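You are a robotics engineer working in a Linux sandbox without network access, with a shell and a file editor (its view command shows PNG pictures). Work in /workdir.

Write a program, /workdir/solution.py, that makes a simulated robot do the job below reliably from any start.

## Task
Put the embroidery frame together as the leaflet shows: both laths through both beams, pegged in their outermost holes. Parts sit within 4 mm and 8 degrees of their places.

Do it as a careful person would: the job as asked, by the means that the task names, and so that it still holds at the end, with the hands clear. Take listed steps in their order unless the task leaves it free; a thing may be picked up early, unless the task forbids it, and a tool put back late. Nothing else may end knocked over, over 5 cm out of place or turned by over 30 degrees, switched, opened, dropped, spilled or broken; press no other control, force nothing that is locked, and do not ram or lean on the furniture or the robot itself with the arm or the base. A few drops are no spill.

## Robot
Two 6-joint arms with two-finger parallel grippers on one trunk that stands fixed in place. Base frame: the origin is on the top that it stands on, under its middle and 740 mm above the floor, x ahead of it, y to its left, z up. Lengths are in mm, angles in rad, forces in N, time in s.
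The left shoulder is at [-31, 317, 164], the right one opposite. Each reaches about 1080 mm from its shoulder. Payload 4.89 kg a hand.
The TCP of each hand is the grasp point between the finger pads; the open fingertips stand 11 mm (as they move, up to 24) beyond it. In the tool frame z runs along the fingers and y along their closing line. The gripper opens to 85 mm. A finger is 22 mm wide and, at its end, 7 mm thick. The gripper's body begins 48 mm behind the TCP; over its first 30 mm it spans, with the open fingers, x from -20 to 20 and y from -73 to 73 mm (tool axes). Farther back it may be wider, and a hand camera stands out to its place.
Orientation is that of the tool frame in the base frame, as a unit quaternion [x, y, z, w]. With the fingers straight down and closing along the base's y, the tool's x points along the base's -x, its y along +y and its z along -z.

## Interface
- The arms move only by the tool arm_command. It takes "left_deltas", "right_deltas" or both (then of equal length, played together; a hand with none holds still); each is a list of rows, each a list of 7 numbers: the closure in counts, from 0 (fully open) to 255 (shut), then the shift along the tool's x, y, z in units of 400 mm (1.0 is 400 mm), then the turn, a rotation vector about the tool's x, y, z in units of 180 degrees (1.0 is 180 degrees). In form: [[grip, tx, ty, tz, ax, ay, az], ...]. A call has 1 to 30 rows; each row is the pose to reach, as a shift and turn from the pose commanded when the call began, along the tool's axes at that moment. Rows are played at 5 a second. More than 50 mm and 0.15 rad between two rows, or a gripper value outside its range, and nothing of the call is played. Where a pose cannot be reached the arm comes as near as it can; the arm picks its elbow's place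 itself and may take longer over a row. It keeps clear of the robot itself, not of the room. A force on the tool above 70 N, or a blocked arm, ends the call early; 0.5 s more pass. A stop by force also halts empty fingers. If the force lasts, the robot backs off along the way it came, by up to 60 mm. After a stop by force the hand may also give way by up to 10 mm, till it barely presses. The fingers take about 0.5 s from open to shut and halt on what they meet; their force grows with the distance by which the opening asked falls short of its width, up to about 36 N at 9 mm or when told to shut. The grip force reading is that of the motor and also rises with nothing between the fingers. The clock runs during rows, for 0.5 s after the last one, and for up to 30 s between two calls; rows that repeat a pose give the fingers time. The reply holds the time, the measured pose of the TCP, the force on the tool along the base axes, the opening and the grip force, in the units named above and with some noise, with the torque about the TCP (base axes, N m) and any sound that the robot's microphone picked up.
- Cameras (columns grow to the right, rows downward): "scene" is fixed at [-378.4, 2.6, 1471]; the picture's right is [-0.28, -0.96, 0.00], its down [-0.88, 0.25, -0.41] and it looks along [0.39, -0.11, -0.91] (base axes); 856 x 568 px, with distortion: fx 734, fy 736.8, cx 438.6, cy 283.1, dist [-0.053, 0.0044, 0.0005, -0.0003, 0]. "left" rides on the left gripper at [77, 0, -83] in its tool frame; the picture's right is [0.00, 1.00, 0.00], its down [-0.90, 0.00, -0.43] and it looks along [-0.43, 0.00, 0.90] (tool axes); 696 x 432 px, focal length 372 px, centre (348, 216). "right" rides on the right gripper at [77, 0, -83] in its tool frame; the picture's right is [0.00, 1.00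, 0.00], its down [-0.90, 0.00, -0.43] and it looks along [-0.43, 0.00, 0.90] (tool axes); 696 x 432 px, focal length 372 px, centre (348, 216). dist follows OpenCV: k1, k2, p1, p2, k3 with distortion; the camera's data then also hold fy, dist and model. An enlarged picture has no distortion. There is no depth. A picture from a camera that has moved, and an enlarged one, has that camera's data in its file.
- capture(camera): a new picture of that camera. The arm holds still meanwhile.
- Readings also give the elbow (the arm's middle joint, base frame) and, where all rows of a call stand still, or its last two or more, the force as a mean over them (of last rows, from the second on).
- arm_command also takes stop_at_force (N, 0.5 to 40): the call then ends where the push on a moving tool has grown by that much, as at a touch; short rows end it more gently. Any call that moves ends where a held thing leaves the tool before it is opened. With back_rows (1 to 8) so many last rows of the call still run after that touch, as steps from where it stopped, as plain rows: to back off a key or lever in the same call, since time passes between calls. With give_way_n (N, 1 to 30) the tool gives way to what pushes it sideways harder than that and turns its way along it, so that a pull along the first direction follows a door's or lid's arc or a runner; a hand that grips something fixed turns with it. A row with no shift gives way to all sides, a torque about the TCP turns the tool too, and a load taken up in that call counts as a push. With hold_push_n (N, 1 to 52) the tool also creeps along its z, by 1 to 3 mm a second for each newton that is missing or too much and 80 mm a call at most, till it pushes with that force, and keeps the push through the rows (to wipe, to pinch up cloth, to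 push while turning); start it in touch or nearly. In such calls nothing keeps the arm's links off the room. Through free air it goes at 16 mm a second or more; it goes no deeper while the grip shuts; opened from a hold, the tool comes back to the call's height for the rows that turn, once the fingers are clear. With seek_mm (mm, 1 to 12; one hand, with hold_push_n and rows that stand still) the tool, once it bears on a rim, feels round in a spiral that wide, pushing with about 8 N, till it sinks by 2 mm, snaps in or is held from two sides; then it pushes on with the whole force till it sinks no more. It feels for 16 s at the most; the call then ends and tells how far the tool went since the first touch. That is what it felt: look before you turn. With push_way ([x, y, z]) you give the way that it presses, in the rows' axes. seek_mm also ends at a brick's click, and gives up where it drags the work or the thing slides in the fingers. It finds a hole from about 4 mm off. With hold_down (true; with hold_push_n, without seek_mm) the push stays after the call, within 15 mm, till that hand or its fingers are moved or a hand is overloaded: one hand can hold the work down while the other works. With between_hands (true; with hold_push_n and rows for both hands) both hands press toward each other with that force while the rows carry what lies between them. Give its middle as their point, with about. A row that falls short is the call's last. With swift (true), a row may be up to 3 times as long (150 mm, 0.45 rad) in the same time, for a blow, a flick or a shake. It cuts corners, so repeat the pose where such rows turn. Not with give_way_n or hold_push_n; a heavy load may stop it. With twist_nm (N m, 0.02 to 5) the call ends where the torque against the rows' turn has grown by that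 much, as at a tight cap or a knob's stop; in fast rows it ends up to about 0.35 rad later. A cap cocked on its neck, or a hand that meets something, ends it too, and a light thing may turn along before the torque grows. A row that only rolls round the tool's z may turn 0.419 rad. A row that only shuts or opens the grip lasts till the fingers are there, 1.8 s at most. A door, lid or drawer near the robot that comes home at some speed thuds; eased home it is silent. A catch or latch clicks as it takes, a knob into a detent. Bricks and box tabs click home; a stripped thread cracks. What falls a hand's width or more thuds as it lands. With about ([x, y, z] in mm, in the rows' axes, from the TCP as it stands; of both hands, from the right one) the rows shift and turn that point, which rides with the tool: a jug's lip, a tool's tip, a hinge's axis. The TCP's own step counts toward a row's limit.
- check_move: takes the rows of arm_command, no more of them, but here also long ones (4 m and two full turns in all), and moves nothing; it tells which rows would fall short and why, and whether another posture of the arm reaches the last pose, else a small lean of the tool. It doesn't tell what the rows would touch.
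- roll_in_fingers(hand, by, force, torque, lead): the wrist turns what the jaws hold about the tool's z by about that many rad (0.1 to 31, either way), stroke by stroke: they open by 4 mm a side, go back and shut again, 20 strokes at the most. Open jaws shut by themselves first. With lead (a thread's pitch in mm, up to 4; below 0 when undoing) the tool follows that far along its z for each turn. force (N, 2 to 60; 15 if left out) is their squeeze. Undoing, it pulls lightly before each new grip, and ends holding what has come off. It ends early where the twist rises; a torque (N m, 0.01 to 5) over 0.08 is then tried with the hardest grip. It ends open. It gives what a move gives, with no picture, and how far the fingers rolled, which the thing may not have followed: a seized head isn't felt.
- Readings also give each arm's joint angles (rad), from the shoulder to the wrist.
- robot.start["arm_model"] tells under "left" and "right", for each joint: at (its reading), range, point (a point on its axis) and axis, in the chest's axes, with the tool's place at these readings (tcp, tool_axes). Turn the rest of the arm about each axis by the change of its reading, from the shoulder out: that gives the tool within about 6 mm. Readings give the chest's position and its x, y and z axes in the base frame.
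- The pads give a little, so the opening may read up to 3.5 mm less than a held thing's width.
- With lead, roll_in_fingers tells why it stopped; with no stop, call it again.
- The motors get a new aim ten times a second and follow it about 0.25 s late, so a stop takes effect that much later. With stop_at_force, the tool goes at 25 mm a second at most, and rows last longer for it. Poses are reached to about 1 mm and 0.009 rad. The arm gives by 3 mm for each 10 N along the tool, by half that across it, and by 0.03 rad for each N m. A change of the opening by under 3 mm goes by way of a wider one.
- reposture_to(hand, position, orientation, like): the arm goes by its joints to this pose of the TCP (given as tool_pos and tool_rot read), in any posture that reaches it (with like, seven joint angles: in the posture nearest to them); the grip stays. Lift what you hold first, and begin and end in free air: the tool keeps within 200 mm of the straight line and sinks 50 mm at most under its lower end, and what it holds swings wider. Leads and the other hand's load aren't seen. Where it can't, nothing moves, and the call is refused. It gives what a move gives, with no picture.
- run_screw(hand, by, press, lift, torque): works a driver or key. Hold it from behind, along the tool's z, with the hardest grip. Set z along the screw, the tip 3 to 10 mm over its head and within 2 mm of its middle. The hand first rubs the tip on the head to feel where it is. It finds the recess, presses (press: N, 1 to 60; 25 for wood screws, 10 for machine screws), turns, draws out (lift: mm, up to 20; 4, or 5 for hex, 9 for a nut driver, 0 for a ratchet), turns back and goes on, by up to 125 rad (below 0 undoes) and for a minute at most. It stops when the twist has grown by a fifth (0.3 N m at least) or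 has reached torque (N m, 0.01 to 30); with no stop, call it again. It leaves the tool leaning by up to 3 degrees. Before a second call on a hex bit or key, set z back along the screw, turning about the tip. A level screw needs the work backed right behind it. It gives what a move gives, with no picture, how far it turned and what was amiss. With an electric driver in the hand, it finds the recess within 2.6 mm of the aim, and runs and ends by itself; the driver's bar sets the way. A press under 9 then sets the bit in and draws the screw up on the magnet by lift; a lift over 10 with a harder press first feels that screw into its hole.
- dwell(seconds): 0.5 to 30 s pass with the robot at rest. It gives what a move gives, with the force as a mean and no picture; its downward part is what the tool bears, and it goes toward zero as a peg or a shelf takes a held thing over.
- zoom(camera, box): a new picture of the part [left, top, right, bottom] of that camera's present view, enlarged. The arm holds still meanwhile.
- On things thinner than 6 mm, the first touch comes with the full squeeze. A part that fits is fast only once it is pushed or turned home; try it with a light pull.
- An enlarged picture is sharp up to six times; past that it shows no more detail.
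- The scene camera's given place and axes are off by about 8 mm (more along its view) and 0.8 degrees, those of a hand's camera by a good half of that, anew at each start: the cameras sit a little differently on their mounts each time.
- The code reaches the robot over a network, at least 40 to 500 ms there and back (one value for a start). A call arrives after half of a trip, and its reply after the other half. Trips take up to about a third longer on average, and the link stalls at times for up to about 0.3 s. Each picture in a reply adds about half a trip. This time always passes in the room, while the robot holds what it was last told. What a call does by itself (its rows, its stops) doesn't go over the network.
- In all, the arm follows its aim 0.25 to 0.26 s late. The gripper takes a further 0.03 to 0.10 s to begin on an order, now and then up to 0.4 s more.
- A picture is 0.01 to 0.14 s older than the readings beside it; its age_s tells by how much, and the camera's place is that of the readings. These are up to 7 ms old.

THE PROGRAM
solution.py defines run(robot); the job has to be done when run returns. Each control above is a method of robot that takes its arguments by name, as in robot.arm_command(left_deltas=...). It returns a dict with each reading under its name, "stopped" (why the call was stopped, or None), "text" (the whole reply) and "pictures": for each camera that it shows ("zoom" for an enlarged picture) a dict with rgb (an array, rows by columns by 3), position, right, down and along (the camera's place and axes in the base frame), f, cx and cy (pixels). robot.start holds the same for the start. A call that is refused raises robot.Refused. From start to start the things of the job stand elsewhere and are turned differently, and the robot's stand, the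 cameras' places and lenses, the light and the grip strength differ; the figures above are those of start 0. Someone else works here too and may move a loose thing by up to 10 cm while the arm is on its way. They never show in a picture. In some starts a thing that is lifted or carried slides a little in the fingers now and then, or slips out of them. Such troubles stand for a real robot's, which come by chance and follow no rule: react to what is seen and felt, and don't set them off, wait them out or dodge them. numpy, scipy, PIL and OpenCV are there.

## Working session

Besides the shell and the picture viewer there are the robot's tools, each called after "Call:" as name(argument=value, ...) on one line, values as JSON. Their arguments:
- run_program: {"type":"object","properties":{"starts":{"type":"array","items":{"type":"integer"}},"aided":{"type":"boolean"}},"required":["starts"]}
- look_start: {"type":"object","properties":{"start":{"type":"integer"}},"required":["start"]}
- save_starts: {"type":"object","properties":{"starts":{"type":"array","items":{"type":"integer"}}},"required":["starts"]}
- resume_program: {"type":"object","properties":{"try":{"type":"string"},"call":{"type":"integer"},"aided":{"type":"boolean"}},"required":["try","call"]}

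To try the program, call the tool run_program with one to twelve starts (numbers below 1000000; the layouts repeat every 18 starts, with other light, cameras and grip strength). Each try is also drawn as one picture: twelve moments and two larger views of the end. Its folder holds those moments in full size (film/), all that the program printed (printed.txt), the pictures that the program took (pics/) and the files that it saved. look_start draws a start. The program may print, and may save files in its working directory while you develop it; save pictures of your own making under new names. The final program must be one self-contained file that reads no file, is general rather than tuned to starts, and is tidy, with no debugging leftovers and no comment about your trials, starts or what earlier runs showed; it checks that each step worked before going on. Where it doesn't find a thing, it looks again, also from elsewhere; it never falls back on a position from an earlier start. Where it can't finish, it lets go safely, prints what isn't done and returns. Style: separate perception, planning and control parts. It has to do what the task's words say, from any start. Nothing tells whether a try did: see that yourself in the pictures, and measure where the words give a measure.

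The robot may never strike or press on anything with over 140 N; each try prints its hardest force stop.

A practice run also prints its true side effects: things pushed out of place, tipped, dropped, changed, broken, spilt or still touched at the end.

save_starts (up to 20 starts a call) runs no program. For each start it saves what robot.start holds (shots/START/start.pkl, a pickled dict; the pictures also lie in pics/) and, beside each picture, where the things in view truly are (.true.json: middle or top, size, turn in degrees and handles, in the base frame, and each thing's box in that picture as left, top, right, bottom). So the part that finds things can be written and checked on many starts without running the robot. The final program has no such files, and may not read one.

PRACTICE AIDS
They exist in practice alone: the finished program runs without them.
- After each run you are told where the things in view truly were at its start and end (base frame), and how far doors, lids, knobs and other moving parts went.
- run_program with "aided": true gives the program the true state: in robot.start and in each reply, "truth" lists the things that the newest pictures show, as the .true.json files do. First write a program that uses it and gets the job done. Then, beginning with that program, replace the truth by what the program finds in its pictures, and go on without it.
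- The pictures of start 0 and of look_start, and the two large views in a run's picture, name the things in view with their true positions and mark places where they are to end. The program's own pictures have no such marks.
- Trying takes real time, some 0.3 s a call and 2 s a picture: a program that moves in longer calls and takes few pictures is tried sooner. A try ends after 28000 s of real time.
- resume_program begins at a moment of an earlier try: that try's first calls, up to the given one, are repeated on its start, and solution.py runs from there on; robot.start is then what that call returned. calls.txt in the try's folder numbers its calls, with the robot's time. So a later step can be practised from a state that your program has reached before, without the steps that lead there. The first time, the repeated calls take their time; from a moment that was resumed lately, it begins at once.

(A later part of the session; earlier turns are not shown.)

```bash
cd /workdir && cat src/a_head.py src/e_job.py
```

```text
"""Puts the embroidery frame together: two beams, two laths, four pegs."""
from dataclasses import dataclass
from itertools import islice

import cv2
import numpy as np
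from scipy import ndimage
from scipy.optimize import least_squares
from scipy.spatial.transform import Rotation

# Sizes of the parts, in mm.
BEAM_LENGTH, BEAM_WIDTH, BEAM_HEIGHT = 260.0, 32.0, 26.0
LABEL_LENGTH, LABEL_WIDTH, LABEL_THICKNESS = 150.0, 22.0, 0.5
BARE_ENDS = np.arange(78.0, 86), np.arange(110.0, 124)
SLOT_OFFSET, SLOT_Z = 95.0, 13.0
LATH_LENGTH, LATH_WIDTH, LATH_THICKNESS = 250.0, 20.0, 8.0
LATH_HOLES = np.array([-90.0, -60.0, -30.0, 30.0, 60.0, 90.0])
OUTER_HOLE, HOLE_RADIUS = 90.0, 3.3
PEG_RADIUS, PEG_HEAD, PEG_SHAFT = 7.5, 19.0, 24.0
TIP_TO_HEAD = PEG_SHAFT + PEG_HEAD / 2
SHAFT_RIMS = np.array([(0.0, 1.0), (4.0, 2.9), (PEG_SHAFT, 2.9)])  # distance from the tip, radius
HEAD_RIMS = np.array([(PEG_SHAFT, PEG_RADIUS), (40.0, PEG_RADIUS), (PEG_SHAFT + PEG_HEAD, 4.0)])
LATH_TOP_ON_BOARD, BLOCK_TOP = 28.0, 34.0
LATH_TOP_IN_SLOT = 16.0
PEG_PLACES, LATH_PLACES = np.array([-75.0, -25.0, 25.0, 75.0]), (58.0, 110.0)
UP = np.array([0.0, 0.0, 1.0])


def unit(angle):
    return np.array([np.cos(angle), np.sin(angle)])


def wrap(angle, period=2 * np.pi):
    return (angle + period / 2) % period - period / 2


def circle(count):
    return unit(np.arange(count) * 2 * np.pi / count).T


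def at_height(xy, z):
    xy = np.asarray(xy, float)
    return np.concatenate([xy, np.full(xy.shape[:-1] + (1,), float(z))], -1)


@dataclass
class Bar:
    """Where a long, level thing lies: its middle, the way of its length and the height of its top."""
    centre: np.ndarray
    angle: float
    top: float = BEAM_HEIGHT

    @property
    def along(self):
        return unit(self.angle)

    @property
    def across(self):
        return unit(self.angle + np.pi / 2)

    def point(self, along, across=0.0):
        return self.centre + np.multiply.outer(along, self.along) + np.multiply.outer(across, self.across)

    def local(self, xy):
        return (np.asarray(xy)[..., :2] - self.centre) @ np.array([self.along, self.across]).T

    def facing(self, angle):
        """The same bar, with the end nearer to that way taken as its front."""
        return Bar(self.centre, angle + wrap(self.angle - angle, np.pi), self.top)

    def shifted(self, along=0.0, across=0.0):
        return Bar(self.point(along, across), self.angle, self.top)

    def lifted_to(self, top):
        return Bar(self.centre, self.angle, top)


@dataclass
class Block:
    """The block on the board that holds the pegs: where it lies, and the places of its pegs and its empty holes."""
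    bar: Bar
    pegs: list
    holes: list


@dataclass
class Rod:
    """A lath or a peg anywhere in space: its tip, and the way that the tip points."""
    tip: np.ndarray
    way: np.ndarray

    @classmethod
    def of(cls, lath):
        """A level lath, with its rear end taken as the tip."""
        return cls(at_height(lath.point(-LATH_LENGTH / 2), lath.top - LATH_THICKNESS / 2), at_height(-lath.along, 0))

    @property
    def heading(self):
        return np.arctan2(self.way[1], self.way[0])

    @property
    def rise(self):
        return np.arcsin(self.way[2])

    def behind(self, distance):
        return self.tip - np.multiply.outer(distance, self.way)

    def rings(self, rims):
        """Points on circles round the rod, each given by its distance from the tip and its radius."""
        level = at_height(unit(self.heading + np.pi / 2), 0)
        ring = circle(40) @ np.array([level, np.cross(self.way, level)])
        return np.concatenate([self.behind(distance) + radius * ring for distance, radius in rims])

    def facing(self, angle):
        """The same lath, with the end nearer to that way taken as its tip."""
        return self if self.way[:2] @ unit(angle) > 0 else Rod(self.behind(LATH_LENGTH), -self.way)

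    def changed(self, values):
        """The rod moved by three values in mm and turned about its tip by two in hundredths of a radian."""
        rise = self.rise + values[4] / 100
        return Rod(self.tip + values[:3], at_height(np.cos(rise) * unit(self.heading + values[3] / 100), np.sin(rise)))



def both_beams(view):
    """The nearer and the farther beam, as seen from the right; None unless both show."""
    beams = [beam.facing(0) for beam in find_beams(view, TABLE)]
    return sorted(beams, key=lambda beam: beam.centre[1]) if len(beams) == 2 else None


class Assembly:
    """The job, step by step. Each step looks first, acts, and checks what came of it."""

    TRIES = 10

    def __init__(self, robot):
        self.robot = robot
        self.left, self.right = Hand(robot, "left"), Hand(robot, "right")
        self.left_parked = True
        self.beams = None
        self.pair = None
        self.misses = 0

    # Looking

    def views(self, poses):
        """Pictures from those of the poses that the right hand gets to."""
        self.right.set_gap(85)
        for pose in poses:
            try:
                self.right.go(pose)
            except Trouble:
                continue
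            yield self.right.look()

    def search(self, poses, finder, what):
        """What the finder gives from the first of these poses where it finds anything."""
        for view in self.views(poses):
            found = finder(view)
            if found:
                return found
            log('NOT FOUND', what, fp(self.right.pose))
        raise Trouble(f"cannot find {what}")

    def ready_arms(self):
        """Takes the left arm out of the way and brings the right hand over the table."""
        for hand, way in ((self.left, LEFT_WAY_FROM_START + LEFT_WAY_OUT), (self.right, RIGHT_WAY_IN)):
            hand.travel(raised(hand.aim, way[0][2] - hand.aim[2]), *way)

    def bring_left(self):
        self.right.go(RIGHT_ASIDE)
        if self.left_parked:
            self.left_parked = False
            self.left.travel(*LEFT_WAY_OUT[1::-1], LEFT_READY)

    def park_left(self):
        if not self.left_parked:
            self.right.go(RIGHT_ASIDE)
            self.left.leave(85)
            self.left.travel(LEFT_READY, *LEFT_WAY_OUT)
            self.left_parked = True

    def survey(self):
        """Calibrates the right hand's camera on the holes in the parts."""
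        views = list(self.views(SURVEY))
        if calibrate(views, TABLE) > 0.6 and calibrate(views + list(self.views(BEAM_VIEWS + LATH_VIEWS)), TABLE) > 0.6:
            raise Trouble("the hand camera's pictures do not agree with each other")
        log('cal', self.right.camera.mount)

    def find_block(self):
        block = self.search(PEG_VIEWS, lambda view: find_block(view, BOARD_SIDE), "the block for the pegs")
        log('pegs', block.pegs, block.holes, tr('peg'))
        return block

    def find_both_beams(self):
        close = [view_pose(middle_of(*self.beams).centre + [48, 0], BEAM_HEIGHT, 245, 0, 25)] if self.beams else []
        self.beams = self.search(close + BEAM_VIEWS, both_beams, "both beams")
        log('beams', *map(fb, self.beams), 'rel', self.beams[0].local(self.beams[1].centre), tr('beam'))
        return self.beams

    # The beams

    def slide_beam(self, beam, other, *goals):
        """Takes a beam and slides it over the table by way of the goals."""
        hand = self.right
        grip, *_ = hand.first_in_reach([grip, carried(grip, beam, goals[-1])] for grip in beam_grips(beam, other))
        hand.approach(grip, 41, within=1.5)
        hand.take(BEAM_WIDTH)
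        held, start = measure_beam(hand.look(), beam) or beam, hand.pose
        log('held', fb(held), fb(beam))
        for goal in goals:
            if not hand.shift(carried(start, held, goal) - hand.pose, limit=15):
                raise Trouble("the beam does not slide")
        hand.settle(carried(start, held, goals[-1]), 0.5, 2)
        hand.leave(40)

    def push(self, spot, way, gap, length):
        """Pushes along the table with the edges of both fingers, from just before the spot."""
        hand = self.right
        start = grasp_pose(spot - (FINGER_WIDTH / 2 + 6) * way, 5, np.arctan2(-way[1], -way[0]), 0, gap)
        hand.approach(start, gap, within=2)
        hand.shift((6 + length) * way, limit=8)
        back = moved(hand.aim, -5 * way)
        hand.travel(back, raised(back, 45), step=20)

    def pair_beams(self):
        """Lays the beams side by side with their ends flush, so that their slots line up."""
        for _ in range(12):
            near, far = self.find_both_beams()
            (along, across), pair = near.local(far.centre), middle_of(near, far)
            askew = abs(far.angle - near.angle)
            if abs(along) > 20 or across > 76 or askew > 0.12:
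                if lies_at(near, PAIRING_PLACE, 12):
                    self.slide_beam(far, near, near.shifted(0, 62))
                else:
                    self.slide_beam(near, far, PAIRING_PLACE)
            elif across > BEAM_WIDTH + 0.8 or askew > 0.006:
                self.push(far.point(0, BEAM_WIDTH / 2), -near.across, 85, across - BEAM_WIDTH + 4)
            elif abs(along) > 0.7:
                self.push(pair.point(BEAM_LENGTH / 2 + abs(along) / 2), -pair.along, 25, abs(along) + 4)
            else:
                self.pair = pair
                return
        raise Trouble("the beams do not come to lie side by side")

    def grip_pair(self, station, lean):
        """Takes both beams in the left hand, that far from their middle."""
        hand = self.left
        grip = grasp_pose(self.pair.point(station), 4, self.pair.angle, np.radians(lean), 2 * BEAM_WIDTH)
        self.bring_left()
        hand.set_gap(85)
        if hand.off(grip) > 5:
            hand.approach(grip, 85, within=1.5, height=60)
        hand.take(2 * BEAM_WIDTH)

    def slide_pair(self, goal):
        """Has the left hand slide both beams there, with whatever is in them."""
        if not lies_at(self.pair, goal, 5):
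            self.grip_pair(*SLIDING_HOLD)
            if not self.left.shift(carried(self.left.pose, self.pair, goal) - self.left.pose, step=12, limit=20):
                raise Trouble("the beams do not slide")
            self.pair, self.beams = goal, beams_of(goal)

    def sight_pair(self, threading):
        """Measures the held beams by the ends at which the lath goes in."""
        station = threading.side * SLOT_OFFSET

        def both(view):
            beams = [measure_beam(view, beam) for beam in beams_of(self.pair)]
            return all(beams) and [by_its_hole(view, beam, station) for beam in beams]

        end, yaw = self.pair.point(station, -20), np.degrees(self.pair.angle) - 90
        poses = [view_pose(end, BEAM_HEIGHT, away, yaw, lean) for away, lean in ((190, 45), (230, 50), (200, 38))]
        near, far = self.search(poses, both, "the ends of the beams")
        log('sight', fb(near), fb(far), tr('beam'))
        self.pair, self.beams = middle_of(near, far), [near, far]
        if abs(near.local(far.centre)[0]) > 1.4:
            raise Trouble("the slots of the beams do not line up")

    # The laths

    def return_lath(self, lath, threading, place):
        """Picks up a lath that lies astray and lays it on the board again."""
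        hand = self.right
        self.misses += 1
        grip, *way, _ = hand.first_in_reach(ways_to_rack(lath, threading, place, self.misses - 1))
        log('return lath', lath, fp(grip), tr('lath'))
        hand.approach(grip, 32, short=lath_grip_leeway(lath, grip))
        hand.take(LATH_WIDTH)
        hand.travel(way[0], step=10)
        hand.travel(*way[1:], step=25)
        hand.set_down()
        self.misses = 0

    def gather_laths(self, number):
        """Sees to it that the laths still to be fitted lie on the board; gives the depth of one that is started."""
        threading, places = THREADINGS[number], rack_places(self.find_block())
        for _ in range(4):
            racked = []
            for view in self.views(LATH_VIEWS):
                racked += [k for k, place in enumerate(places) if any(
                    lies_on(lath, place) for lath in locate_laths(view, BOARD_SIDE))]
                if len(set(racked)) >= len(places) - number:
                    return None
            pair = middle_of(*self.find_both_beams())

            def others(view):
                return [lath for lath in locate_laths(view, TABLE) if not any(lies_on(lath, p) for p in places)
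                        and all(done.depth_of(pair, lath) is None for done in THREADINGS[:number])]

            lath = max(self.search(LATH_OVERVIEWS, others, "a lath"), key=lambda lath: lath.behind(LATH_LENGTH / 2)[2])
            if threading.depth_of(pair, lath) is not None:
                return threading.depth_of(pair, lath)
            self.return_lath(lath, threading, free_place(places, racked, lath))
        raise Trouble("the laths do not come to lie on the board")

    def take_lath(self, threading):
        hand = self.right
        laths = self.search(LATH_VIEWS, lambda view: find_laths(view, LATH_TOP_ON_BOARD, BOARD_SIDE), "a lath")
        lath = Rod.of(min(laths, key=lambda lath: lath.centre[1]).facing(0))
        hand.approach(lath_grip(lath, threading.reach, threading.lean), 32)
        hand.take(LATH_WIDTH)
        grasp = Grasp.of(hand.pose, lath.tip)
        hand.travel(raised(hand.aim, LATH_CARRY_TOP - LATH_TOP_ON_BOARD), step=15)
        return self.check_lath(grasp)

    def check_lath(self, grasp):
        """How the lath sits in the fingers now."""
        hand = self.right
        hand.check_hold(LATH_WIDTH)
        seen = locate_lath(hand.look(), grasp.lath_at(hand.pose))
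        if seen is None:
            raise Trouble("the lath does not show between the fingers")
        log('track', seen.tip - grasp.tip_at(hand.pose), np.degrees(seen.rise - grasp.lath_at(hand.pose).rise).round(2))
        return Grasp.of(hand.pose, seen.tip, seen.rise)

    def depth_of(self, grasp):
        """How far the tip of the held lath is in its slot."""
        return depth_in(self.pair, grasp.tip_at(self.right.pose))

    def feed(self, grasp, depth, step=5.0, limit=10.0):
        """Moves the held lath along its slot to that depth; gives False if it met something."""
        return self.right.shift(self.pair.across * (depth - self.depth_of(grasp)), step, limit)

    def thread_lath(self, threading):
        """Brings a lath from the board and starts it through both beams; gives how deep it is."""
        hand = self.right
        grasp = self.take_lath(threading)
        before = threading.lath_in(self.pair, -5)
        way = [*threading.carry_places(), before.lifted_to(LATH_CARRY_TOP), before.lifted_to(SLOT_Z + 16)]
        hand.travel(*map(grasp.pose_for_lath, way), step=25)
        for lift in (0.3, 1.5, -0.9, 2.7, -2.1):
            grasp = self.check_lath(grasp)
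            ready = grasp.pose_for_lath(before.lifted_to(SLOT_Z + LATH_THICKNESS / 2 + lift))
            hand.shift(ready - hand.pose, limit=5)
            hand.settle(ready, 0.4)
            entered = self.feed(grasp, 12, 3, 4) and self.feed(grasp, min(threading.stroke, THREADED_DEPTH), 5, 8)
            log('enter', lift, entered, self.depth_of(grasp), grasp.tip_at(hand.pose)[2], hand.force)
            if entered:
                depth = self.depth_of(grasp)
                hand.leave(32, 40)
                return depth
            self.feed(grasp, -5)
        raise Trouble("the lath does not go into its slot")

    def sight_lath(self, threading, depth):
        """The lath that is about so deep in its slot."""
        guess = threading.lath_in(self.pair, depth)
        spot, yaw = self.pair.point(threading.side * SLOT_OFFSET, -85), np.degrees(self.pair.angle) - 90
        poses = [view_pose(spot, guess.top, away, yaw, lean) for away, lean in ((170, 25), (200, 15), (230, 25))]
        return self.search(poses, lambda view: measure_lath(view, guess, self.beams), "the lath in its slot")

    def slide_lath(self, threading, lath, goal):
        """Takes a lath that lies in its slots and slides it toward that depth; gives how deep it is then."""
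        hand, loose = self.right, resting_lath(lath, self.beams)
        depth = depth_in(self.pair, loose.tip)
        stroke = min(goal - depth, 45)
        _, grip, _ = hand.first_in_reach(lath_strokes(lath, self.beams, stroke, threading.lean))
        hand.approach(grip, 32, height=60)
        hand.take(LATH_WIDTH)
        grasp = Grasp.of(hand.pose, loose.tip, loose.rise * np.cos(grip[YAW] - lath.angle))
        log('grip', fp(grip))
        hand.shift(grasp.pose_for(at_height(loose.tip[:2], SLOT_Z), hand.pose[YAW]) - hand.pose)
        if self.feed(grasp, depth + stroke):
            self.feed(grasp, depth + stroke)
        depth = self.depth_of(grasp)
        log('stroke', depth, hand.force)
        hand.leave(32, 40)
        return depth

    def set_lath(self, threading, depth, goal, within):
        """Brings a lath that is about so deep to the depth of the goal."""
        for _ in range(5):
            lath = self.sight_lath(threading, depth)
            log('depth', depth_in(self.pair, Rod.of(lath).tip), fb(lath), tr('lath'))
            if abs(goal - depth_in(self.pair, Rod.of(lath).tip)) < within:
                return
            depth = self.slide_lath(threading, lath, goal)
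        raise Trouble("the lath does not come to its depth")

    def fit_lath(self, number):
        threading, depth = THREADINGS[number], None
        if self.pair is None:
            depth = self.gather_laths(number)
            self.pair_beams()
        self.slide_pair(threading.place)
        self.grip_pair(*threading.hold)
        self.sight_pair(threading)
        self.set_lath(threading, depth or self.thread_lath(threading), THREADED_DEPTH, 2.0)

    # Drawing the frame out

    def make_room(self):
        """Slides the work to where the frame has room, and takes the left hand away."""
        if self.pair is None:
            self.pair_beams()
        self.slide_pair(SPREADING_PLACE)
        self.park_left()

    def draw_aside(self, beam, by):
        """Slides a beam that has no room for a finger beside it, with the fingertips pressed on its top."""
        hand = self.right
        if abs(hand.touch(grasp_pose(beam.centre, BEAM_HEIGHT, beam.angle, 0, 0), 3)) > 3:
            raise Trouble("the beam is not where it was")
        hand.drag(by * beam.across, 14)
        log('dragged', hand.force, fp(hand.pose))
        hand.rise(50)

    def sight_frame(self):
        """Measures both beams; gives the laths that pass through them."""
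        def laths_in(view):
            beams = both_beams(view)
            guesses = beams and [by_its_end(view, way.lath_in(pair_of(beams[1]), THREADED_DEPTH - 10))
                                 for way in THREADINGS]
            laths = beams and all(guesses) and [measure_lath(view, guess, beams) for guess in guesses]
            return laths and all(laths) and (beams, laths)

        self.beams, laths = self.search(FRAME_VIEWS, laths_in, "the laths in both beams")
        self.pair = pair_of(self.beams[1])
        log('frame', *map(fb, self.beams), 'rel', self.beams[1].local(self.beams[0].centre), np.array([depth_in(self.pair, Rod.of(lath).tip) for lath in laths]), tr('beam'), tr('lath'))
        return laths

    def spread(self):
        """Draws the beams apart and pushes the laths home.

        The loose laths go along with the near beam, so it moves only as far at a time as they stay in the far one.
        """
        for _ in range(40):
            laths = self.sight_frame()
            near, far = self.beams
            depths = np.array([depth_in(self.pair, Rod.of(lath).tip) for lath in laths])
            apart, leeway = -far.local(near.centre)[1], depths.min() - LEAST_DEPTH
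            goal = HOME_DEPTH if apart > 2 * OUTER_HOLE - 4 else THREADED_DEPTH
            worst = np.argmax(np.abs(depths - goal))
            if abs(depths[worst] - goal) > 2.5:
                self.slide_lath(THREADINGS[worst], laths[worst], goal)
            elif is_square(near, far, 2.5):
                return
            elif apart < BEAM_WIDTH + 20:
                self.draw_aside(far, min(leeway, BEAM_WIDTH + 26 - apart))
            elif apart < 150 and not lies_at(far, FAR_BEAM_PLACE, 6):
                self.slide_beam(far, near, FAR_BEAM_PLACE)
            else:
                self.slide_near_beam(min(apart + leeway, 2 * OUTER_HOLE))
        raise Trouble("the beams do not come apart to the outermost holes")

    def slide_near_beam(self, distance):
        """Sets the near beam square to the far one and slides it to that distance."""
        near, far = self.beams
        self.slide_beam(near, far, far.shifted(0, far.local(near.centre)[1]), far.shifted(0, -distance))

    def square_up(self, within):
        """Sees to it that the near beam lies over the outermost holes of the pegged laths."""
        for _ in range(8):
            if is_square(*self.find_both_beams(), within):
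                return
            self.slide_near_beam(2 * OUTER_HOLE)
        raise Trouble("the near beam does not come to the outermost holes")

    # The pegs

    def line_up(self, number):
        """Sees to it that a lath's outermost hole lies under the hole that gets this peg."""
        if number < len(THREADINGS):
            self.pair = pair_of(self.find_both_beams()[1])
            self.set_lath(THREADINGS[number], HOME_DEPTH, HOME_DEPTH, 1.3)
        else:
            self.square_up(1.0)

    def put_peg(self, grasp, hole, floor, yaw):
        """Carries the held peg to a hole on that level and sets it in; gives False if it does not go in."""
        hand = self.right
        hand.check_hold(2 * PEG_RADIUS)
        hand.travel(*peg_route(hand.aim, grasp.pose_for(at_height(hole + 22 * unit(yaw), floor + 16), yaw)), step=30)
        hand.check_hold(2 * PEG_RADIUS)
        seen = measure_hole(hand.look(), hole, floor) if grasp.lean > 0 else None
        log('hole', seen, hole, 'tip', grasp.tip_at(hand.pose), tr('peg'))
        hole = hole if seen is None else seen
        for aside in (0, 2, -2, 4, -4):
            ready = grasp.pose_for(at_height(hole + aside * unit(yaw), floor + 10), yaw)
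            hand.travel(ready, step=15)
            hand.settle(ready, 0.4, 4)
            hand.shift([0, 0, -38], step=2.5, limit=7)
            hand.check_hold(2 * PEG_RADIUS)
            log('   in', grasp.tip_at(hand.pose) - at_height(hole, floor - PEG_SHAFT), hand.force)
            if grasp.tip_at(hand.pose)[2] < floor - 13:
                hand.leave(30, 40)
                return True
            hand.shift([0, 0, ready[2] - hand.pose[2]], step=5)
        return False

    def press_peg(self, number):
        """Presses on the place of a peg's head; gives whether a peg is home there."""
        hand, yaw = self.right, np.radians(THREADINGS[number % 2].peg_yaw)
        proud = hand.touch(pressing_pose(peg_holes(self.beams)[number], BEAM_HEIGHT + PEG_HEAD, yaw, PEG_LEAN), 8)
        log('proud', proud, hand.force, tr('peg'))
        hand.rise(40)
        return abs(proud) < 2.5

    def find_fallen_peg(self, known):
        """A peg that is none of those whose heads are known."""
        for view in self.views(OVERVIEWS):
            for place, _ in brass_spots(view, PEG_RADIUS, PEG_GROUND, known):
                views = islice(self.views(filter(self.right.can_reach, views_round(place))), 3)
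                peg = locate_peg(list(views), place, known)
                log('fallen', place, peg, tr('peg'))
                if peg:
                    return peg
        raise Trouble("cannot find the missing peg")

    def take_fallen_peg(self, peg):
        """Tries one grip after another until the fingers find room; gives the one that they shut in."""
        hand = self.right
        self.misses += 1
        for grip in filter(hand.can_reach, fallen_peg_grips(peg, self.misses - 1)):
            try:
                hand.approach(grip, opening_for(peg, grip), short=4)
            except Trouble:
                hand.rise(25)
                continue
            hand.set_gap(0)
            log('gripped', hand.gap, fp(grip))
            if not 4 < hand.gap < opening_for(peg, grip) - 3:
                raise Trouble("the fingers missed the peg")
            self.misses = 0
            return grip
        raise Trouble("the fingers find no room beside the peg")

    def return_peg(self, peg, hole):
        """Sets a fallen peg in that hole of the block, or else lays it so that this can be done next."""
        hand = self.right
        grip = self.take_fallen_peg(peg)
        if is_steep(peg) and peg.rise < 0 or grip[LEAN] >= np.radians(UPRIGHTING_LEAN):
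            grasp = peg_grasp(hand.pose, peg if is_steep(peg) else laid_flat(peg))
            hand.shift([0, 0, 40], step=8)
            if self.put_peg(grasp, hole, BLOCK_TOP, np.sign(grasp.lean + 0.2) * np.pi / 2):
                return
            hand.go(np.array([*OPEN_PLACE, *hand.aim[2:]]))
        else:
            hand.go(laying_pose(grip, peg), step=25)
        hand.set_down()

    def gather_pegs(self, number):
        """Sees to it that the pegs still to be set stand in the block; gives their places."""
        wanted, block = len(PEG_PLACES) - number, self.find_block()
        if len(block.pegs) < wanted:
            self.find_both_beams()
            if self.press_peg(number):
                return []
        for _ in range(6):
            if len(block.pegs) >= wanted:
                return block.pegs
            known = heads_of(block.pegs, BLOCK_TOP) + heads_of(peg_holes(self.beams)[:number], BEAM_HEIGHT)
            self.return_peg(self.find_fallen_peg(known), block.holes[-1])
            block = self.find_block()
        raise Trouble("a peg does not come back to the block")

    def fit_peg(self, number):
        hand, places = self.right, self.gather_pegs(number)
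        if not places:
            return
        self.line_up(number)
        peg = upright_peg(places[-1], BLOCK_TOP)
        hand.approach(peg_grip(peg, np.pi / 2, np.degrees(PEG_LEAN)), 30)
        hand.take(2 * PEG_RADIUS)
        grasp = peg_grasp(hand.pose, peg)
        hand.shift([0, 0, 32], step=6)
        yaw = np.radians(THREADINGS[number % 2].peg_yaw)
        if not self.put_peg(grasp, peg_holes(self.beams)[number], BEAM_HEIGHT, yaw):
            self.put_peg(grasp, places[-1], BLOCK_TOP, np.pi / 2)
            raise Trouble("the peg does not go into the frame")
        if not self.press_peg(number):
            raise Trouble("the peg is not home")

    def check_frame(self):
        """Squares the frame, and looks whether a peg stands in each of its corners."""
        self.square_up(2.5)
        unseen = peg_holes(self.beams)
        for view in self.views([self.right.aim, *BEAM_VIEWS]):
            log('corners', [measure_peg(view, hole, BEAM_HEIGHT) for hole in unseen], unseen)
            unseen = [hole for hole in unseen if measure_peg(view, hole, BEAM_HEIGHT) is None]
            if not unseen:
                return
        raise Trouble(f"{len(unseen)} of the pegs do not show in their holes")

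    # The whole

    def let_go(self):
        """Sets down whatever is held and takes both hands off the work."""
        self.pair = None
        self.right.set_down()
        self.right.set_gap(85)
        self.park_left()

    def attempt(self, step, *arguments):
        """Does a step; after any trouble it lets go and begins the step anew. Gives whether it worked."""
        for number in range(self.TRIES):
            try:
                if number:
                    self.let_go()
                step(*arguments)
                return True
            except (Trouble, self.robot.Refused, ValueError) as trouble:
                print(f"Trouble: {trouble}")
                log('TROUBLE', tr('beam'), tr('lath'), tr('peg'))
                if limit(): return False  # DEV
        return False

    def steps(self):
        """Each step's name, its method and what that takes."""
        return [("readying the arms", self.ready_arms),
                ("finding the parts", self.survey),
                *((f"lath {k + 1}", self.fit_lath, k) for k in range(len(THREADINGS))),
                ("making room for the frame", self.make_room),
                ("drawing the beams apart", self.spread),
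                *((f"peg {k + 1}", self.fit_peg, k) for k in range(len(PEG_PLACES))),
                ("the last check", self.check_frame)]

    def work(self):
        steps = self.steps()
        while steps and self.attempt(*steps[0][1:]):
            steps.pop(0)
        self.attempt(self.let_go)
        print("Not done: " + ", ".join(step[0] for step in steps) if steps else "The frame is put together.")


def run(robot):
    Assembly(robot).work()
```

```bash
cd /workdir && cat src/b_perception.py
```

```text
# ---------------------------------------------------------------- perception

class Camera:
    """What has been learnt about a hand camera: the error of its mount and its colour cast."""

    def __init__(self, picture, tool_position):
        axes = np.array([picture[k] for k in ("right", "down", "along")])
        self.from_tool = axes @ (np.array(picture["position"]) - tool_position)
        self.mount = np.zeros(6)
        self.cast = None


class View:
    """One picture, with maps of its brightness and colour and the geometry to measure in it."""

    def __init__(self, picture, camera, tool_position):
        self.camera = camera
        self.f, self.centre = picture["f"], np.array([picture["cx"], picture["cy"]], float)
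        self.given_axes = Rotation.from_matrix(np.array([picture[k] for k in ("right", "down", "along")]).T)
        self.given_position = np.array(tool_position, float) + self.given_axes.apply(camera.from_tool)
        rgb = self.undistorted(picture).astype(np.float32)
        levels = np.log(rgb + 8)
        if camera.cast is None:
            camera.cast = np.median(levels - levels[..., 1:2], axis=(0, 1))
        red, green, blue = np.moveaxis(np.minimum(levels - camera.cast, np.log(255 + 8) - camera.cast.max()), 2, 0)
        self.grey = rgb.mean(2)
        self.light = np.log(self.grey + 8)
        self.red, self.yellow = red - green, green - blue

    def undistorted(self, picture):
        rgb = np.asarray(picture["rgb"])
        if not np.any(picture.get("dist", 0)):
            return rgb
        pinhole = np.array([[self.f, 0, self.centre[0]], [0, self.f, self.centre[1]], [0, 0, 1]])
        lens = pinhole.copy()
        lens[1, 1] = picture.get("fy", self.f)
        return cv2.undistort(rgb, lens, np.array(picture["dist"], float), None, pinhole)

    def pose(self, mount=None):
        mount = self.camera.mount if mount is None else mount
        axes = self.given_axes * Rotation.from_rotvec(mount[3:])
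        return self.given_position + self.given_axes.apply(mount[:3]), axes.as_matrix()

    def project(self, points, mount=None):
        position, axes = self.pose(mount)
        seen = (points - position) @ axes
        return self.f * seen[..., :2] / np.maximum(seen[..., 2:], 1.0) + self.centre

    def on_plane(self, pixels, z):
        position, axes = self.pose()
        rays = at_height((pixels - self.centre) / self.f, 1.0) @ axes.T
        return (position + rays * (z - position[2]) / rays[..., 2:])[..., :2]

    def pixels_per_mm(self, point):
        position, axes = self.pose()
        return self.f / max((point - position) @ axes[:, 2], 1.0)

    @staticmethod
    def at_pixels(channel, pixels):
        """Values between the pixels; nan outside the picture."""
        return ndimage.map_coordinates(channel, [pixels[..., 1], pixels[..., 0]], order=1, cval=np.nan)

    def sample(self, channel, xy, z):
        return self.at_pixels(channel, self.project(at_height(xy, z)))


def grid(area):
    """Points 1 mm apart over (x from, x to, y from, y to)."""
    xs, ys = np.arange(area[0], area[1]), np.arange(area[2], area[3])
    return np.stack(np.meshgrid(xs, ys, indexing="ij"), -1).astype(float)


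def around(xy, reach):
    return xy[0] - reach, xy[0] + reach, xy[1] - reach, xy[1] + reach


def mean_seen(values, least=0.3):
    """Mean of the values that lie in the picture; nan if these are too few."""
    seen = np.isfinite(values)
    return values[seen].mean() if seen.mean() >= least else np.nan


def edge_offsets(channel, pixels, normals, reach):
    """How far along each normal the channel falls most steeply, and by how much it falls there."""
    step = max(0.25, reach / 24)
    offsets = np.arange(-reach - 4 * step, reach + 4.1 * step, step)
    profiles = View.at_pixels(channel, pixels[:, None] + offsets[:, None] * normals[:, None])
    inside = np.isfinite(profiles).all(1)
    fall = -ndimage.gaussian_filter1d(np.nan_to_num(profiles), 0.7 / step, order=1, axis=1, mode="nearest") / step
    peak = np.argmax(fall[:, 2:-2], 1) + 2
    before, top, after = (fall[np.arange(len(peak)), peak + k] for k in (-1, 0, 1))
    real = inside & (top > before) & (top >= after) & (top > 0)
    fine = 0.5 * (before - after) / np.minimum(before - 2 * top + after, -1e-9)
    return offsets[peak] + np.clip(fine, -1, 1) * step, np.where(real, top, 0.0)


def fit_outline(channel, outline, guess, reaches):
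    """Lays an outline on the edges where the channel falls outward.

    outline(values) gives pixels and their outward normals. Returns the values, how much wider than
    the outline the edges lie (pixels) and which of the points found an edge that agrees.
    """
    values, swell, agree = np.array(guess, float), 0.0, None
    for reach in reaches:
        pixels, normals = outline(values)
        offsets, strength = edge_offsets(channel, pixels, normals, reach)
        usable = strength > 0.15 * np.percentile(strength, 80)
        if usable.sum() < len(values) + 4:
            return values, swell, np.zeros(len(pixels), bool)
        slopes = [((outline(values + d)[0] - pixels) * normals).sum(1) / 1e-3 for d in np.eye(len(values)) * 1e-3]
        system = np.column_stack(slopes + [np.ones(len(pixels))])
        weights = usable.astype(float)
        for scale in np.geomspace(reach, max(0.35, reach / 8), 6):
            weighted = system * weights[:, None]
            change = np.linalg.solve(weighted.T @ system + 1e-2 * np.eye(system.shape[1]), weighted.T @ offsets)
            misses = offsets - system @ change
            weights = usable / (1 + (misses / scale) ** 2) ** 2
        values, swell = values + change[:-1], change[-1]
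        agree = usable & (np.abs(misses) < max(0.8, reach / 4))
    return values, swell, agree


def flat_outline(view, points, normals, z):
    """Pixels and normals in the picture of an outline that lies level at that height."""
    pixels = view.project(at_height(points, z))
    tangents = view.project(at_height(points + 0.1 * normals[:, ::-1] * [-1, 1], z)) - pixels
    outward = view.project(at_height(points + 0.1 * normals, z)) - pixels
    turned = tangents[:, ::-1] * [1, -1]
    turned *= np.sign((turned * outward).sum(1))[:, None]
    return pixels, turned / np.maximum(np.linalg.norm(turned, axis=1), 1e-9)[:, None]


def measure_hole(view, xy, z):
    """The middle of the hole near xy, or None if no whole hole shows there."""
    ring, scale = circle(28), view.pixels_per_mm(at_height(xy, z))
    centre, swell, agree = fit_outline(
        -view.grey, lambda c: flat_outline(view, c + HOLE_RADIUS * ring, ring, z), xy,
        [max(2.0, 2.2 * scale), max(1.5, 1.2 * scale)])
    depth = np.median(view.sample(view.light, centre + 5.5 * ring, z)) - np.median(
        view.sample(view.light, centre + 1.5 * ring, z))
    good = agree.mean() > 0.7 and abs(swell / scale) < 0.9 and depth > 0.2 and np.linalg.norm(centre - xy) < 3.5
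    return centre if good else None


def find_holes(view, z, area):
    """Middles of all round dark spots of a hole's size on that level."""
    points = grid(area)
    light = ndimage.gaussian_filter(np.nan_to_num(view.sample(view.light, points, z)), 1.0)
    rim = np.min([np.roll(light, np.round(6 * d).astype(int), (0, 1)) for d in circle(8)], 0)
    depth = np.where(light > 1, rim - light, 0)
    spots = points[(depth > 0.25) & (depth == ndimage.maximum_filter(depth, 9))]
    holes = [measure_hole(view, spot, z) for spot in spots]
    return np.array([hole for hole in holes if hole is not None]).reshape(-1, 2)


def label_edges():
    """Points on the edge of a beam's label and their normals, in the beam's own axes."""
    length, width = np.arange(-72, 73, 3.0), np.arange(-8.5, 9, 1.0)
    points, normals = [], []
    for side in (-1, 1):
        points += [(s, side * LABEL_WIDTH / 2) for s in length] + [(side * LABEL_LENGTH / 2, t) for t in width]
        normals += [(0, side)] * len(length) + [(side, 0)] * len(width)
    return np.array(points), np.array(normals, float)


def measure_beam(view, guess):
    """The beam near the guess, by its label; None unless both sides and an end of the label show."""
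    points, normals = label_edges()

    def outline(values):
        bar = Bar(values[:2], values[2] / 100)
        return flat_outline(view, bar.point(*points.T), normals @ np.array([bar.along, bar.across]),
                            guess.top + LABEL_THICKNESS)

    scale = view.pixels_per_mm(at_height(guess.centre, guess.top))
    values, swell, agree = fit_outline(view.grey, outline, [*guess.centre, 100 * guess.angle],
                                       [6 * scale, 3 * scale, max(2.0, scale)])
    beam = Bar(values[:2], values[2] / 100, guess.top)
    sides = min(agree[normals[:, 1] == side].mean() for side in (-1, 1))
    ends = [side for side in (-1, 1) if agree[normals[:, 0] == side].mean() > 0.6]
    if sides < 0.35 or not ends or abs(swell / scale) > 1.2:
        return None
    label = mean_seen(view.sample(view.red, beam.point(np.arange(-70.0, 71, 5)), beam.top))
    wood = [np.fmin(*(mean_seen(view.sample(view.red, beam.point(end * stretch), beam.top)) for stretch in BARE_ENDS))
            for end in ends]
    return beam if max(wood) - label > 0.08 else None


def find_beams(view, area):
    """All beams that lie label up in the area."""
    points = grid(area)
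    light = np.nan_to_num(view.sample(view.light, points, BEAM_HEIGHT)).astype(np.float32)
    narrow = cv2.morphologyEx(light, cv2.MORPH_TOPHAT, cv2.getStructuringElement(cv2.MORPH_ELLIPSE, (29, 29)))
    pale = np.nan_to_num(view.sample(view.red, points, BEAM_HEIGHT), nan=1.0) < 0.12
    regions, _ = ndimage.label(ndimage.binary_opening((narrow > 0.2) & pale, np.ones((9, 9))))
    beams = []
    for number, box in enumerate(ndimage.find_objects(regions), 1):
        blob = points[box][regions[box] == number]
        if not 1000 < len(blob) < 4500:
            continue
        way = np.linalg.eigh(np.cov(blob.T))[1][:, 1]
        bar = Bar(blob.mean(0), np.arctan2(way[1], way[0]))
        extent = bar.local(blob)[:, 0]
        for middle in (extent.min() + LABEL_LENGTH / 2, extent.max() - LABEL_LENGTH / 2):
            beam = measure_beam(view, bar.shifted(middle))
            if beam and all(np.linalg.norm(beam.centre - other.centre) > 20 for other in beams):
                beams.append(beam)
                break
    return beams


def by_its_hole(view, beam, station):
    """The beam placed by the hole at that distance from its middle, if that shows."""
    hole = measure_hole(view, beam.point(station), BEAM_HEIGHT)
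    return beam if hole is None else Bar(hole, beam.angle).shifted(-station)


def bar_through(holes, stations, top):
    """The level bar that has these holes at these distances from its middle."""
    way = np.polyfit(stations, holes, 1)[0]
    angle = np.arctan2(way[1], way[0])
    return Bar(holes.mean(0) - stations.mean() * unit(angle), angle, top)


def measure_lath(view, guess, beams):
    """The lath near the guess, by those of its holes that lie clear of the beams; None unless three of them show."""
    holes = find_holes(view, guess.top, around(guess.centre, LATH_LENGTH / 2))
    along, across = guess.local(holes).T
    offsets = np.abs(along[:, None] - LATH_HOLES)
    clear = np.all([np.abs(beam.local(holes)[:, 1]) > BEAM_WIDTH / 2 + 2 for beam in beams], 0)
    near = clear & (offsets.min(1) < 14) & (np.abs(across) < 14)
    if near.sum() < 3:
        return None
    return bar_through(holes[near], LATH_HOLES[offsets.argmin(1)[near]], guess.top)


def by_its_end(view, guess):
    """The lath placed by where its colour gives way to the table's, near the front end of the guess; or None."""
    shifts = np.arange(-45.0, 46)
    strip = [view.sample(view.red, guess.point(LATH_LENGTH / 2 + shifts, across), guess.top) for across in (-3, 0, 3)]
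    colour = ndimage.median_filter(np.nan_to_num(np.mean(strip, 0), nan=1.0), 15, mode="nearest")
    fall = colour[:-8] - colour[8:]
    return guess.shifted(shifts[4 + np.argmax(fall)]) if fall.max() > 0.1 else None


def find_laths(view, top, area, least=5, leeway=0.05):
    """All laths with their top at about that height; the leeway is how far their holes' spacing may seem off."""
    holes = find_holes(view, top, area)
    apart = np.linalg.norm(holes[:, None] - holes, axis=2)
    laths = []
    for first, second in np.argwhere(np.abs(apart / 60 - 1) < leeway):
        for station in (30.0, -30.0):
            expected = holes[first] + np.outer(LATH_HOLES - station, holes[second] - holes[first]) / 60
            misses = np.linalg.norm(expected[:, None] - holes, axis=2)
            hit = misses.min(1) < 2 + 0.03 * np.abs(LATH_HOLES - station)
            if hit.sum() >= least:
                laths.append((hit.sum(), bar_through(holes[misses.argmin(1)[hit]], LATH_HOLES[hit], top)))
    kept = []
    for _, lath in sorted(laths, key=lambda entry: -entry[0]):
        if not any(abs(other.local(lath.centre)[1]) < 8 and abs(wrap(other.angle - lath.angle, np.pi)) < 0.1
                   for other in kept):
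            kept.append(lath)
    return kept


def locate_lath(view, guess, firmness=1.0):
    """The lath near the guess, in space, or None. The firmness is how far the guess's direction is trusted."""
    def holes_of(values):
        return guess.changed(values).behind(LATH_HOLES + LATH_LENGTH / 2) + UP * LATH_THICKNESS / 2

    expected = holes_of(np.zeros(5))
    level = expected[:, 2].mean()
    found = find_holes(view, level, around(expected.mean(0), LATH_LENGTH / 2))
    offsets = found[:, None] - view.on_plane(view.project(expected), level)
    apart = np.linalg.norm(offsets, axis=2) + 2 * np.abs(offsets @ unit(guess.heading + np.pi / 2))
    near = apart.min(1) < 14
    if near.sum() < 2:
        return None
    pixels, which = view.project(at_height(found[near], level)), apart.argmin(1)[near]
    doubt = np.array([0.01, 0.01, 0.02, 0.1 * firmness, 0.25 * firmness])
    fit = least_squares(lambda v: np.append(view.project(holes_of(v)[which]) - pixels, doubt * v), np.zeros(5))
    return guess.changed(fit.x) if np.abs(fit.fun[:-5]).max() < 1.8 else None


def locate_laths(view, area):
    """All laths that show their holes, however high and at whatever slope they lie."""
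    laths = [locate_lath(view, Rod.of(lath), 0.1) for lath in find_laths(view, 18.0, area, 4, 0.12)]
    return [lath for lath in laths if lath is not None]


def hull_outline(view, points):
    """The silhouette of the convex body that these points span: pixels and their outward normals."""
    pixels, normals = view.project(points), circle(48)
    return pixels[np.argmax(normals @ pixels.T, 1)], normals


def upright_peg(xy, floor):
    return Rod(at_height(xy, floor - PEG_SHAFT), -UP)


def measure_peg(view, xy, floor):
    """Where the peg near xy stands in a hole on that level, or None."""
    scale = view.pixels_per_mm(at_height(xy, floor + PEG_HEAD))
    centre, swell, agree = fit_outline(
        view.yellow, lambda c: hull_outline(view, upright_peg(c, floor).rings(HEAD_RIMS)), xy,
        [2.8 * scale, 2 * scale, max(2.0, scale)])
    return centre if agree.mean() > 0.6 and abs(swell / scale) < 1.3 else None


def brass_spots(view, z, area, known=()):
    """Brass-coloured spots as thick as a peg's head, but for the known heads: (place on that level, its pixels)."""
    with_glints = ndimage.binary_fill_holes(ndimage.binary_dilation(view.yellow > 0.5, iterations=3))
    brass = ndimage.binary_erosion(with_glints, iterations=3)
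    regions, _ = ndimage.label(brass)
    depth = ndimage.distance_transform_edt(brass)
    spots = []
    for number in np.flatnonzero(np.bincount(regions.ravel())[1:] > 100) + 1:
        inside = regions == number
        deepest = depth[inside].max()
        place = view.on_plane(np.argwhere(inside & (depth > 0.7 * deepest)).mean(0)[::-1], z)
        scale = view.pixels_per_mm(at_height(place, z))
        sized = 5 < deepest / scale < 10.5 and inside.sum() / scale ** 2 < 800
        new = all(np.linalg.norm(view.on_plane(view.project(head), z) - place) > 12 for head in known)
        if sized and new and area[0] < place[0] < area[1] and area[2] < place[1] < area[3]:
            spots.append((place, inside))
    return spots


def find_pegs(view, floor, area):
    """All pegs that stand in holes on that level."""
    pegs = [measure_peg(view, place, floor) for place, _ in brass_spots(view, floor + PEG_HEAD / 2, area)]
    return [peg for peg in pegs if peg is not None]


def find_block(view, area):
    """The block, by the row of its pegs and empty holes; None unless all four of them show."""
    pegs = find_pegs(view, BLOCK_TOP, area)
    marks = np.reshape([*pegs, *find_holes(view, BLOCK_TOP, area)], (-1, 2))
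    for ends in np.argwhere(np.abs(np.linalg.norm(marks[:, None] - marks, axis=2) - np.ptp(PEG_PLACES)) < 3):
        bar = bar_through(marks[ends], PEG_PLACES[[0, -1]], BLOCK_TOP)
        misses = np.linalg.norm(bar.point(PEG_PLACES)[:, None] - marks, axis=2)
        if bar.along[0] > 0 and misses.min(1).max() < 3:
            row = misses.argmin(1)
            return Block(bar, list(marks[row[row < len(pegs)]]), list(marks[row[row >= len(pegs)]]))
    return None


def outside_of_peg(view, pixels, peg):
    """How far these pixels lie outside the peg's silhouette."""
    hulls = [hull_outline(view, peg.rings(rims)) for rims in (SHAFT_RIMS, HEAD_RIMS)]
    return np.minimum(*((pixels @ normals.T - (edge * normals).sum(1)).max(1) for edge, normals in hulls))


def silhouette(view, core):
    """The pixels round a brass spot, and which of them belong to it once its darker sides are counted."""
    apart = ndimage.distance_transform_edt(~core)
    level = np.clip(np.percentile(view.yellow[(apart > 6) & (apart < 12)], 93) + 0.1, 0.25, 0.5)
    inside = ndimage.binary_fill_holes(ndimage.binary_propagation(core, mask=(view.yellow > level) & (apart < 9)))
    pixels = np.argwhere(apart < 12)[::2]
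    return pixels[:, ::-1], inside[tuple(pixels.T)]


def locate_peg(views, near, known):
    """The peg near that place that is none of the known ones, however it lies, by its shape in the views; or None."""
    seen, rays = [], []
    for view in views:
        spots = brass_spots(view, PEG_RADIUS, around(near, 45), known)
        if spots:
            place, core = min(spots, key=lambda spot: np.linalg.norm(spot[0] - near))
            seen.append((view, *silhouette(view, core)))
            middle = view.project(at_height(place, PEG_RADIUS))
            rays.append([at_height(view.on_plane(middle, z), z) for z in range(6, 56, 2)])
    if len(seen) < 2:
        return None
    head = np.mean(rays, 0)[np.argmin(np.var(rays, 0).sum(1))]

    def peg_of(values):
        way = values[3:6] / np.linalg.norm(values[3:6])
        return Rod(values[:3] + TIP_TO_HEAD * way, way)

    def misses(values, blur):
        peg, swell = peg_of(values), values[6]
        wrong = [0.5 - 0.5 * np.tanh((outside_of_peg(view, pixels, peg) - swell) / blur) - inside
                 for view, pixels, inside in seen]
        sunk = min(0.0, peg.rings([*SHAFT_RIMS, *HEAD_RIMS])[:, 2].min())
        return np.concatenate(wrong + [[3 * sunk, 2 * swell, np.linalg.norm(values[3:6]) / TIP_TO_HEAD - 1]])

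    guesses = [np.array([*head, *TIP_TO_HEAD * at_height(np.cos(rise) * way, np.sin(rise)), 0])
               for rise in np.radians([-88, -60, -30, 0, 30, 60, 88]) for way in circle(int(2 + 28 * np.cos(rise)))]
    guesses.sort(key=lambda guess: np.sum(misses(guess, 2.0) ** 2))
    fits = [least_squares(misses, guess, args=(2.0,), max_nfev=15) for guess in guesses[:5]]
    fit = least_squares(misses, min(fits, key=lambda fit: fit.cost).x, args=(1.0,), max_nfev=20)
    wrong = (np.abs(fit.fun) > 0.5).sum() / sum(inside.sum() for _, _, inside in seen)
    log('peg fit', round(wrong, 2), len(seen), round(fit.x[6],2))
    return peg_of(fit.x) if wrong < 0.35 else None


def hole_sightings(view, area):
    """(place, height, pixel) of every hole that shows in a beam or in a lath on the board."""
    bars = [(beam, (-SLOT_OFFSET, SLOT_OFFSET)) for beam in find_beams(view, area)]
    bars += [(lath, LATH_HOLES) for lath in find_laths(view, LATH_TOP_ON_BOARD, area)]
    holes = [(measure_hole(view, bar.point(s), bar.top), bar.top) for bar, stations in bars for s in stations]
    return [(hole, z, view.project(at_height(hole, z))) for hole, z in holes if hole is not None]


def calibrate(views, area):
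    """Corrects the camera's mount so that the views agree on the holes; gives the misfit in pixels."""
    places, sightings = [], []
    for number, view in enumerate(views):
        taken = set()
        for hole, z, pixel in hole_sightings(view, area):
            apart = [np.inf if k in taken or p[2] != z else np.linalg.norm(p[:2] - hole) for k, p in enumerate(places)]
            if min(apart, default=np.inf) > 14:
                places.append(at_height(hole, z))
                apart.append(0.0)
            taken.add(int(np.argmin(apart)))
            sightings.append((number, int(np.argmin(apart)), *pixel))
    sightings, places = np.array(sightings).reshape(-1, 4), np.array(places).reshape(-1, 3)
    seen_in, which = sightings[:, 0].astype(int), sightings[:, 1].astype(int)
    shared = np.bincount(which, minlength=1)[which] > 1
    if shared.sum() < 12:
        return np.inf
    camera, spread = views[0].camera, np.array([15, 15, 15, 0.05, 0.05, 0.05])

    def misses(values):
        points = np.column_stack([values[6:].reshape(-1, 2), places[:, 2]])[which]
        pixels = np.zeros((len(which), 2))
        for number, view in enumerate(views):
            pixels[seen_in == number] = view.project(points[seen_in == number], values[:6] * spread)
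        return np.concatenate([(pixels - sightings[:, 2:]).ravel(), 0.2 * values[:6]])

    values = np.concatenate([camera.mount / spread, places[:, :2].ravel()])
    for loss, scale in (("soft_l1", 2.0), ("cauchy", 0.5)):
        values = least_squares(misses, values, loss=loss, f_scale=scale, x_scale="jac", max_nfev=40).x
    camera.mount = values[:6] * spread
    return np.median(np.linalg.norm(misses(values)[:-6].reshape(-1, 2), axis=1)[shared])
```

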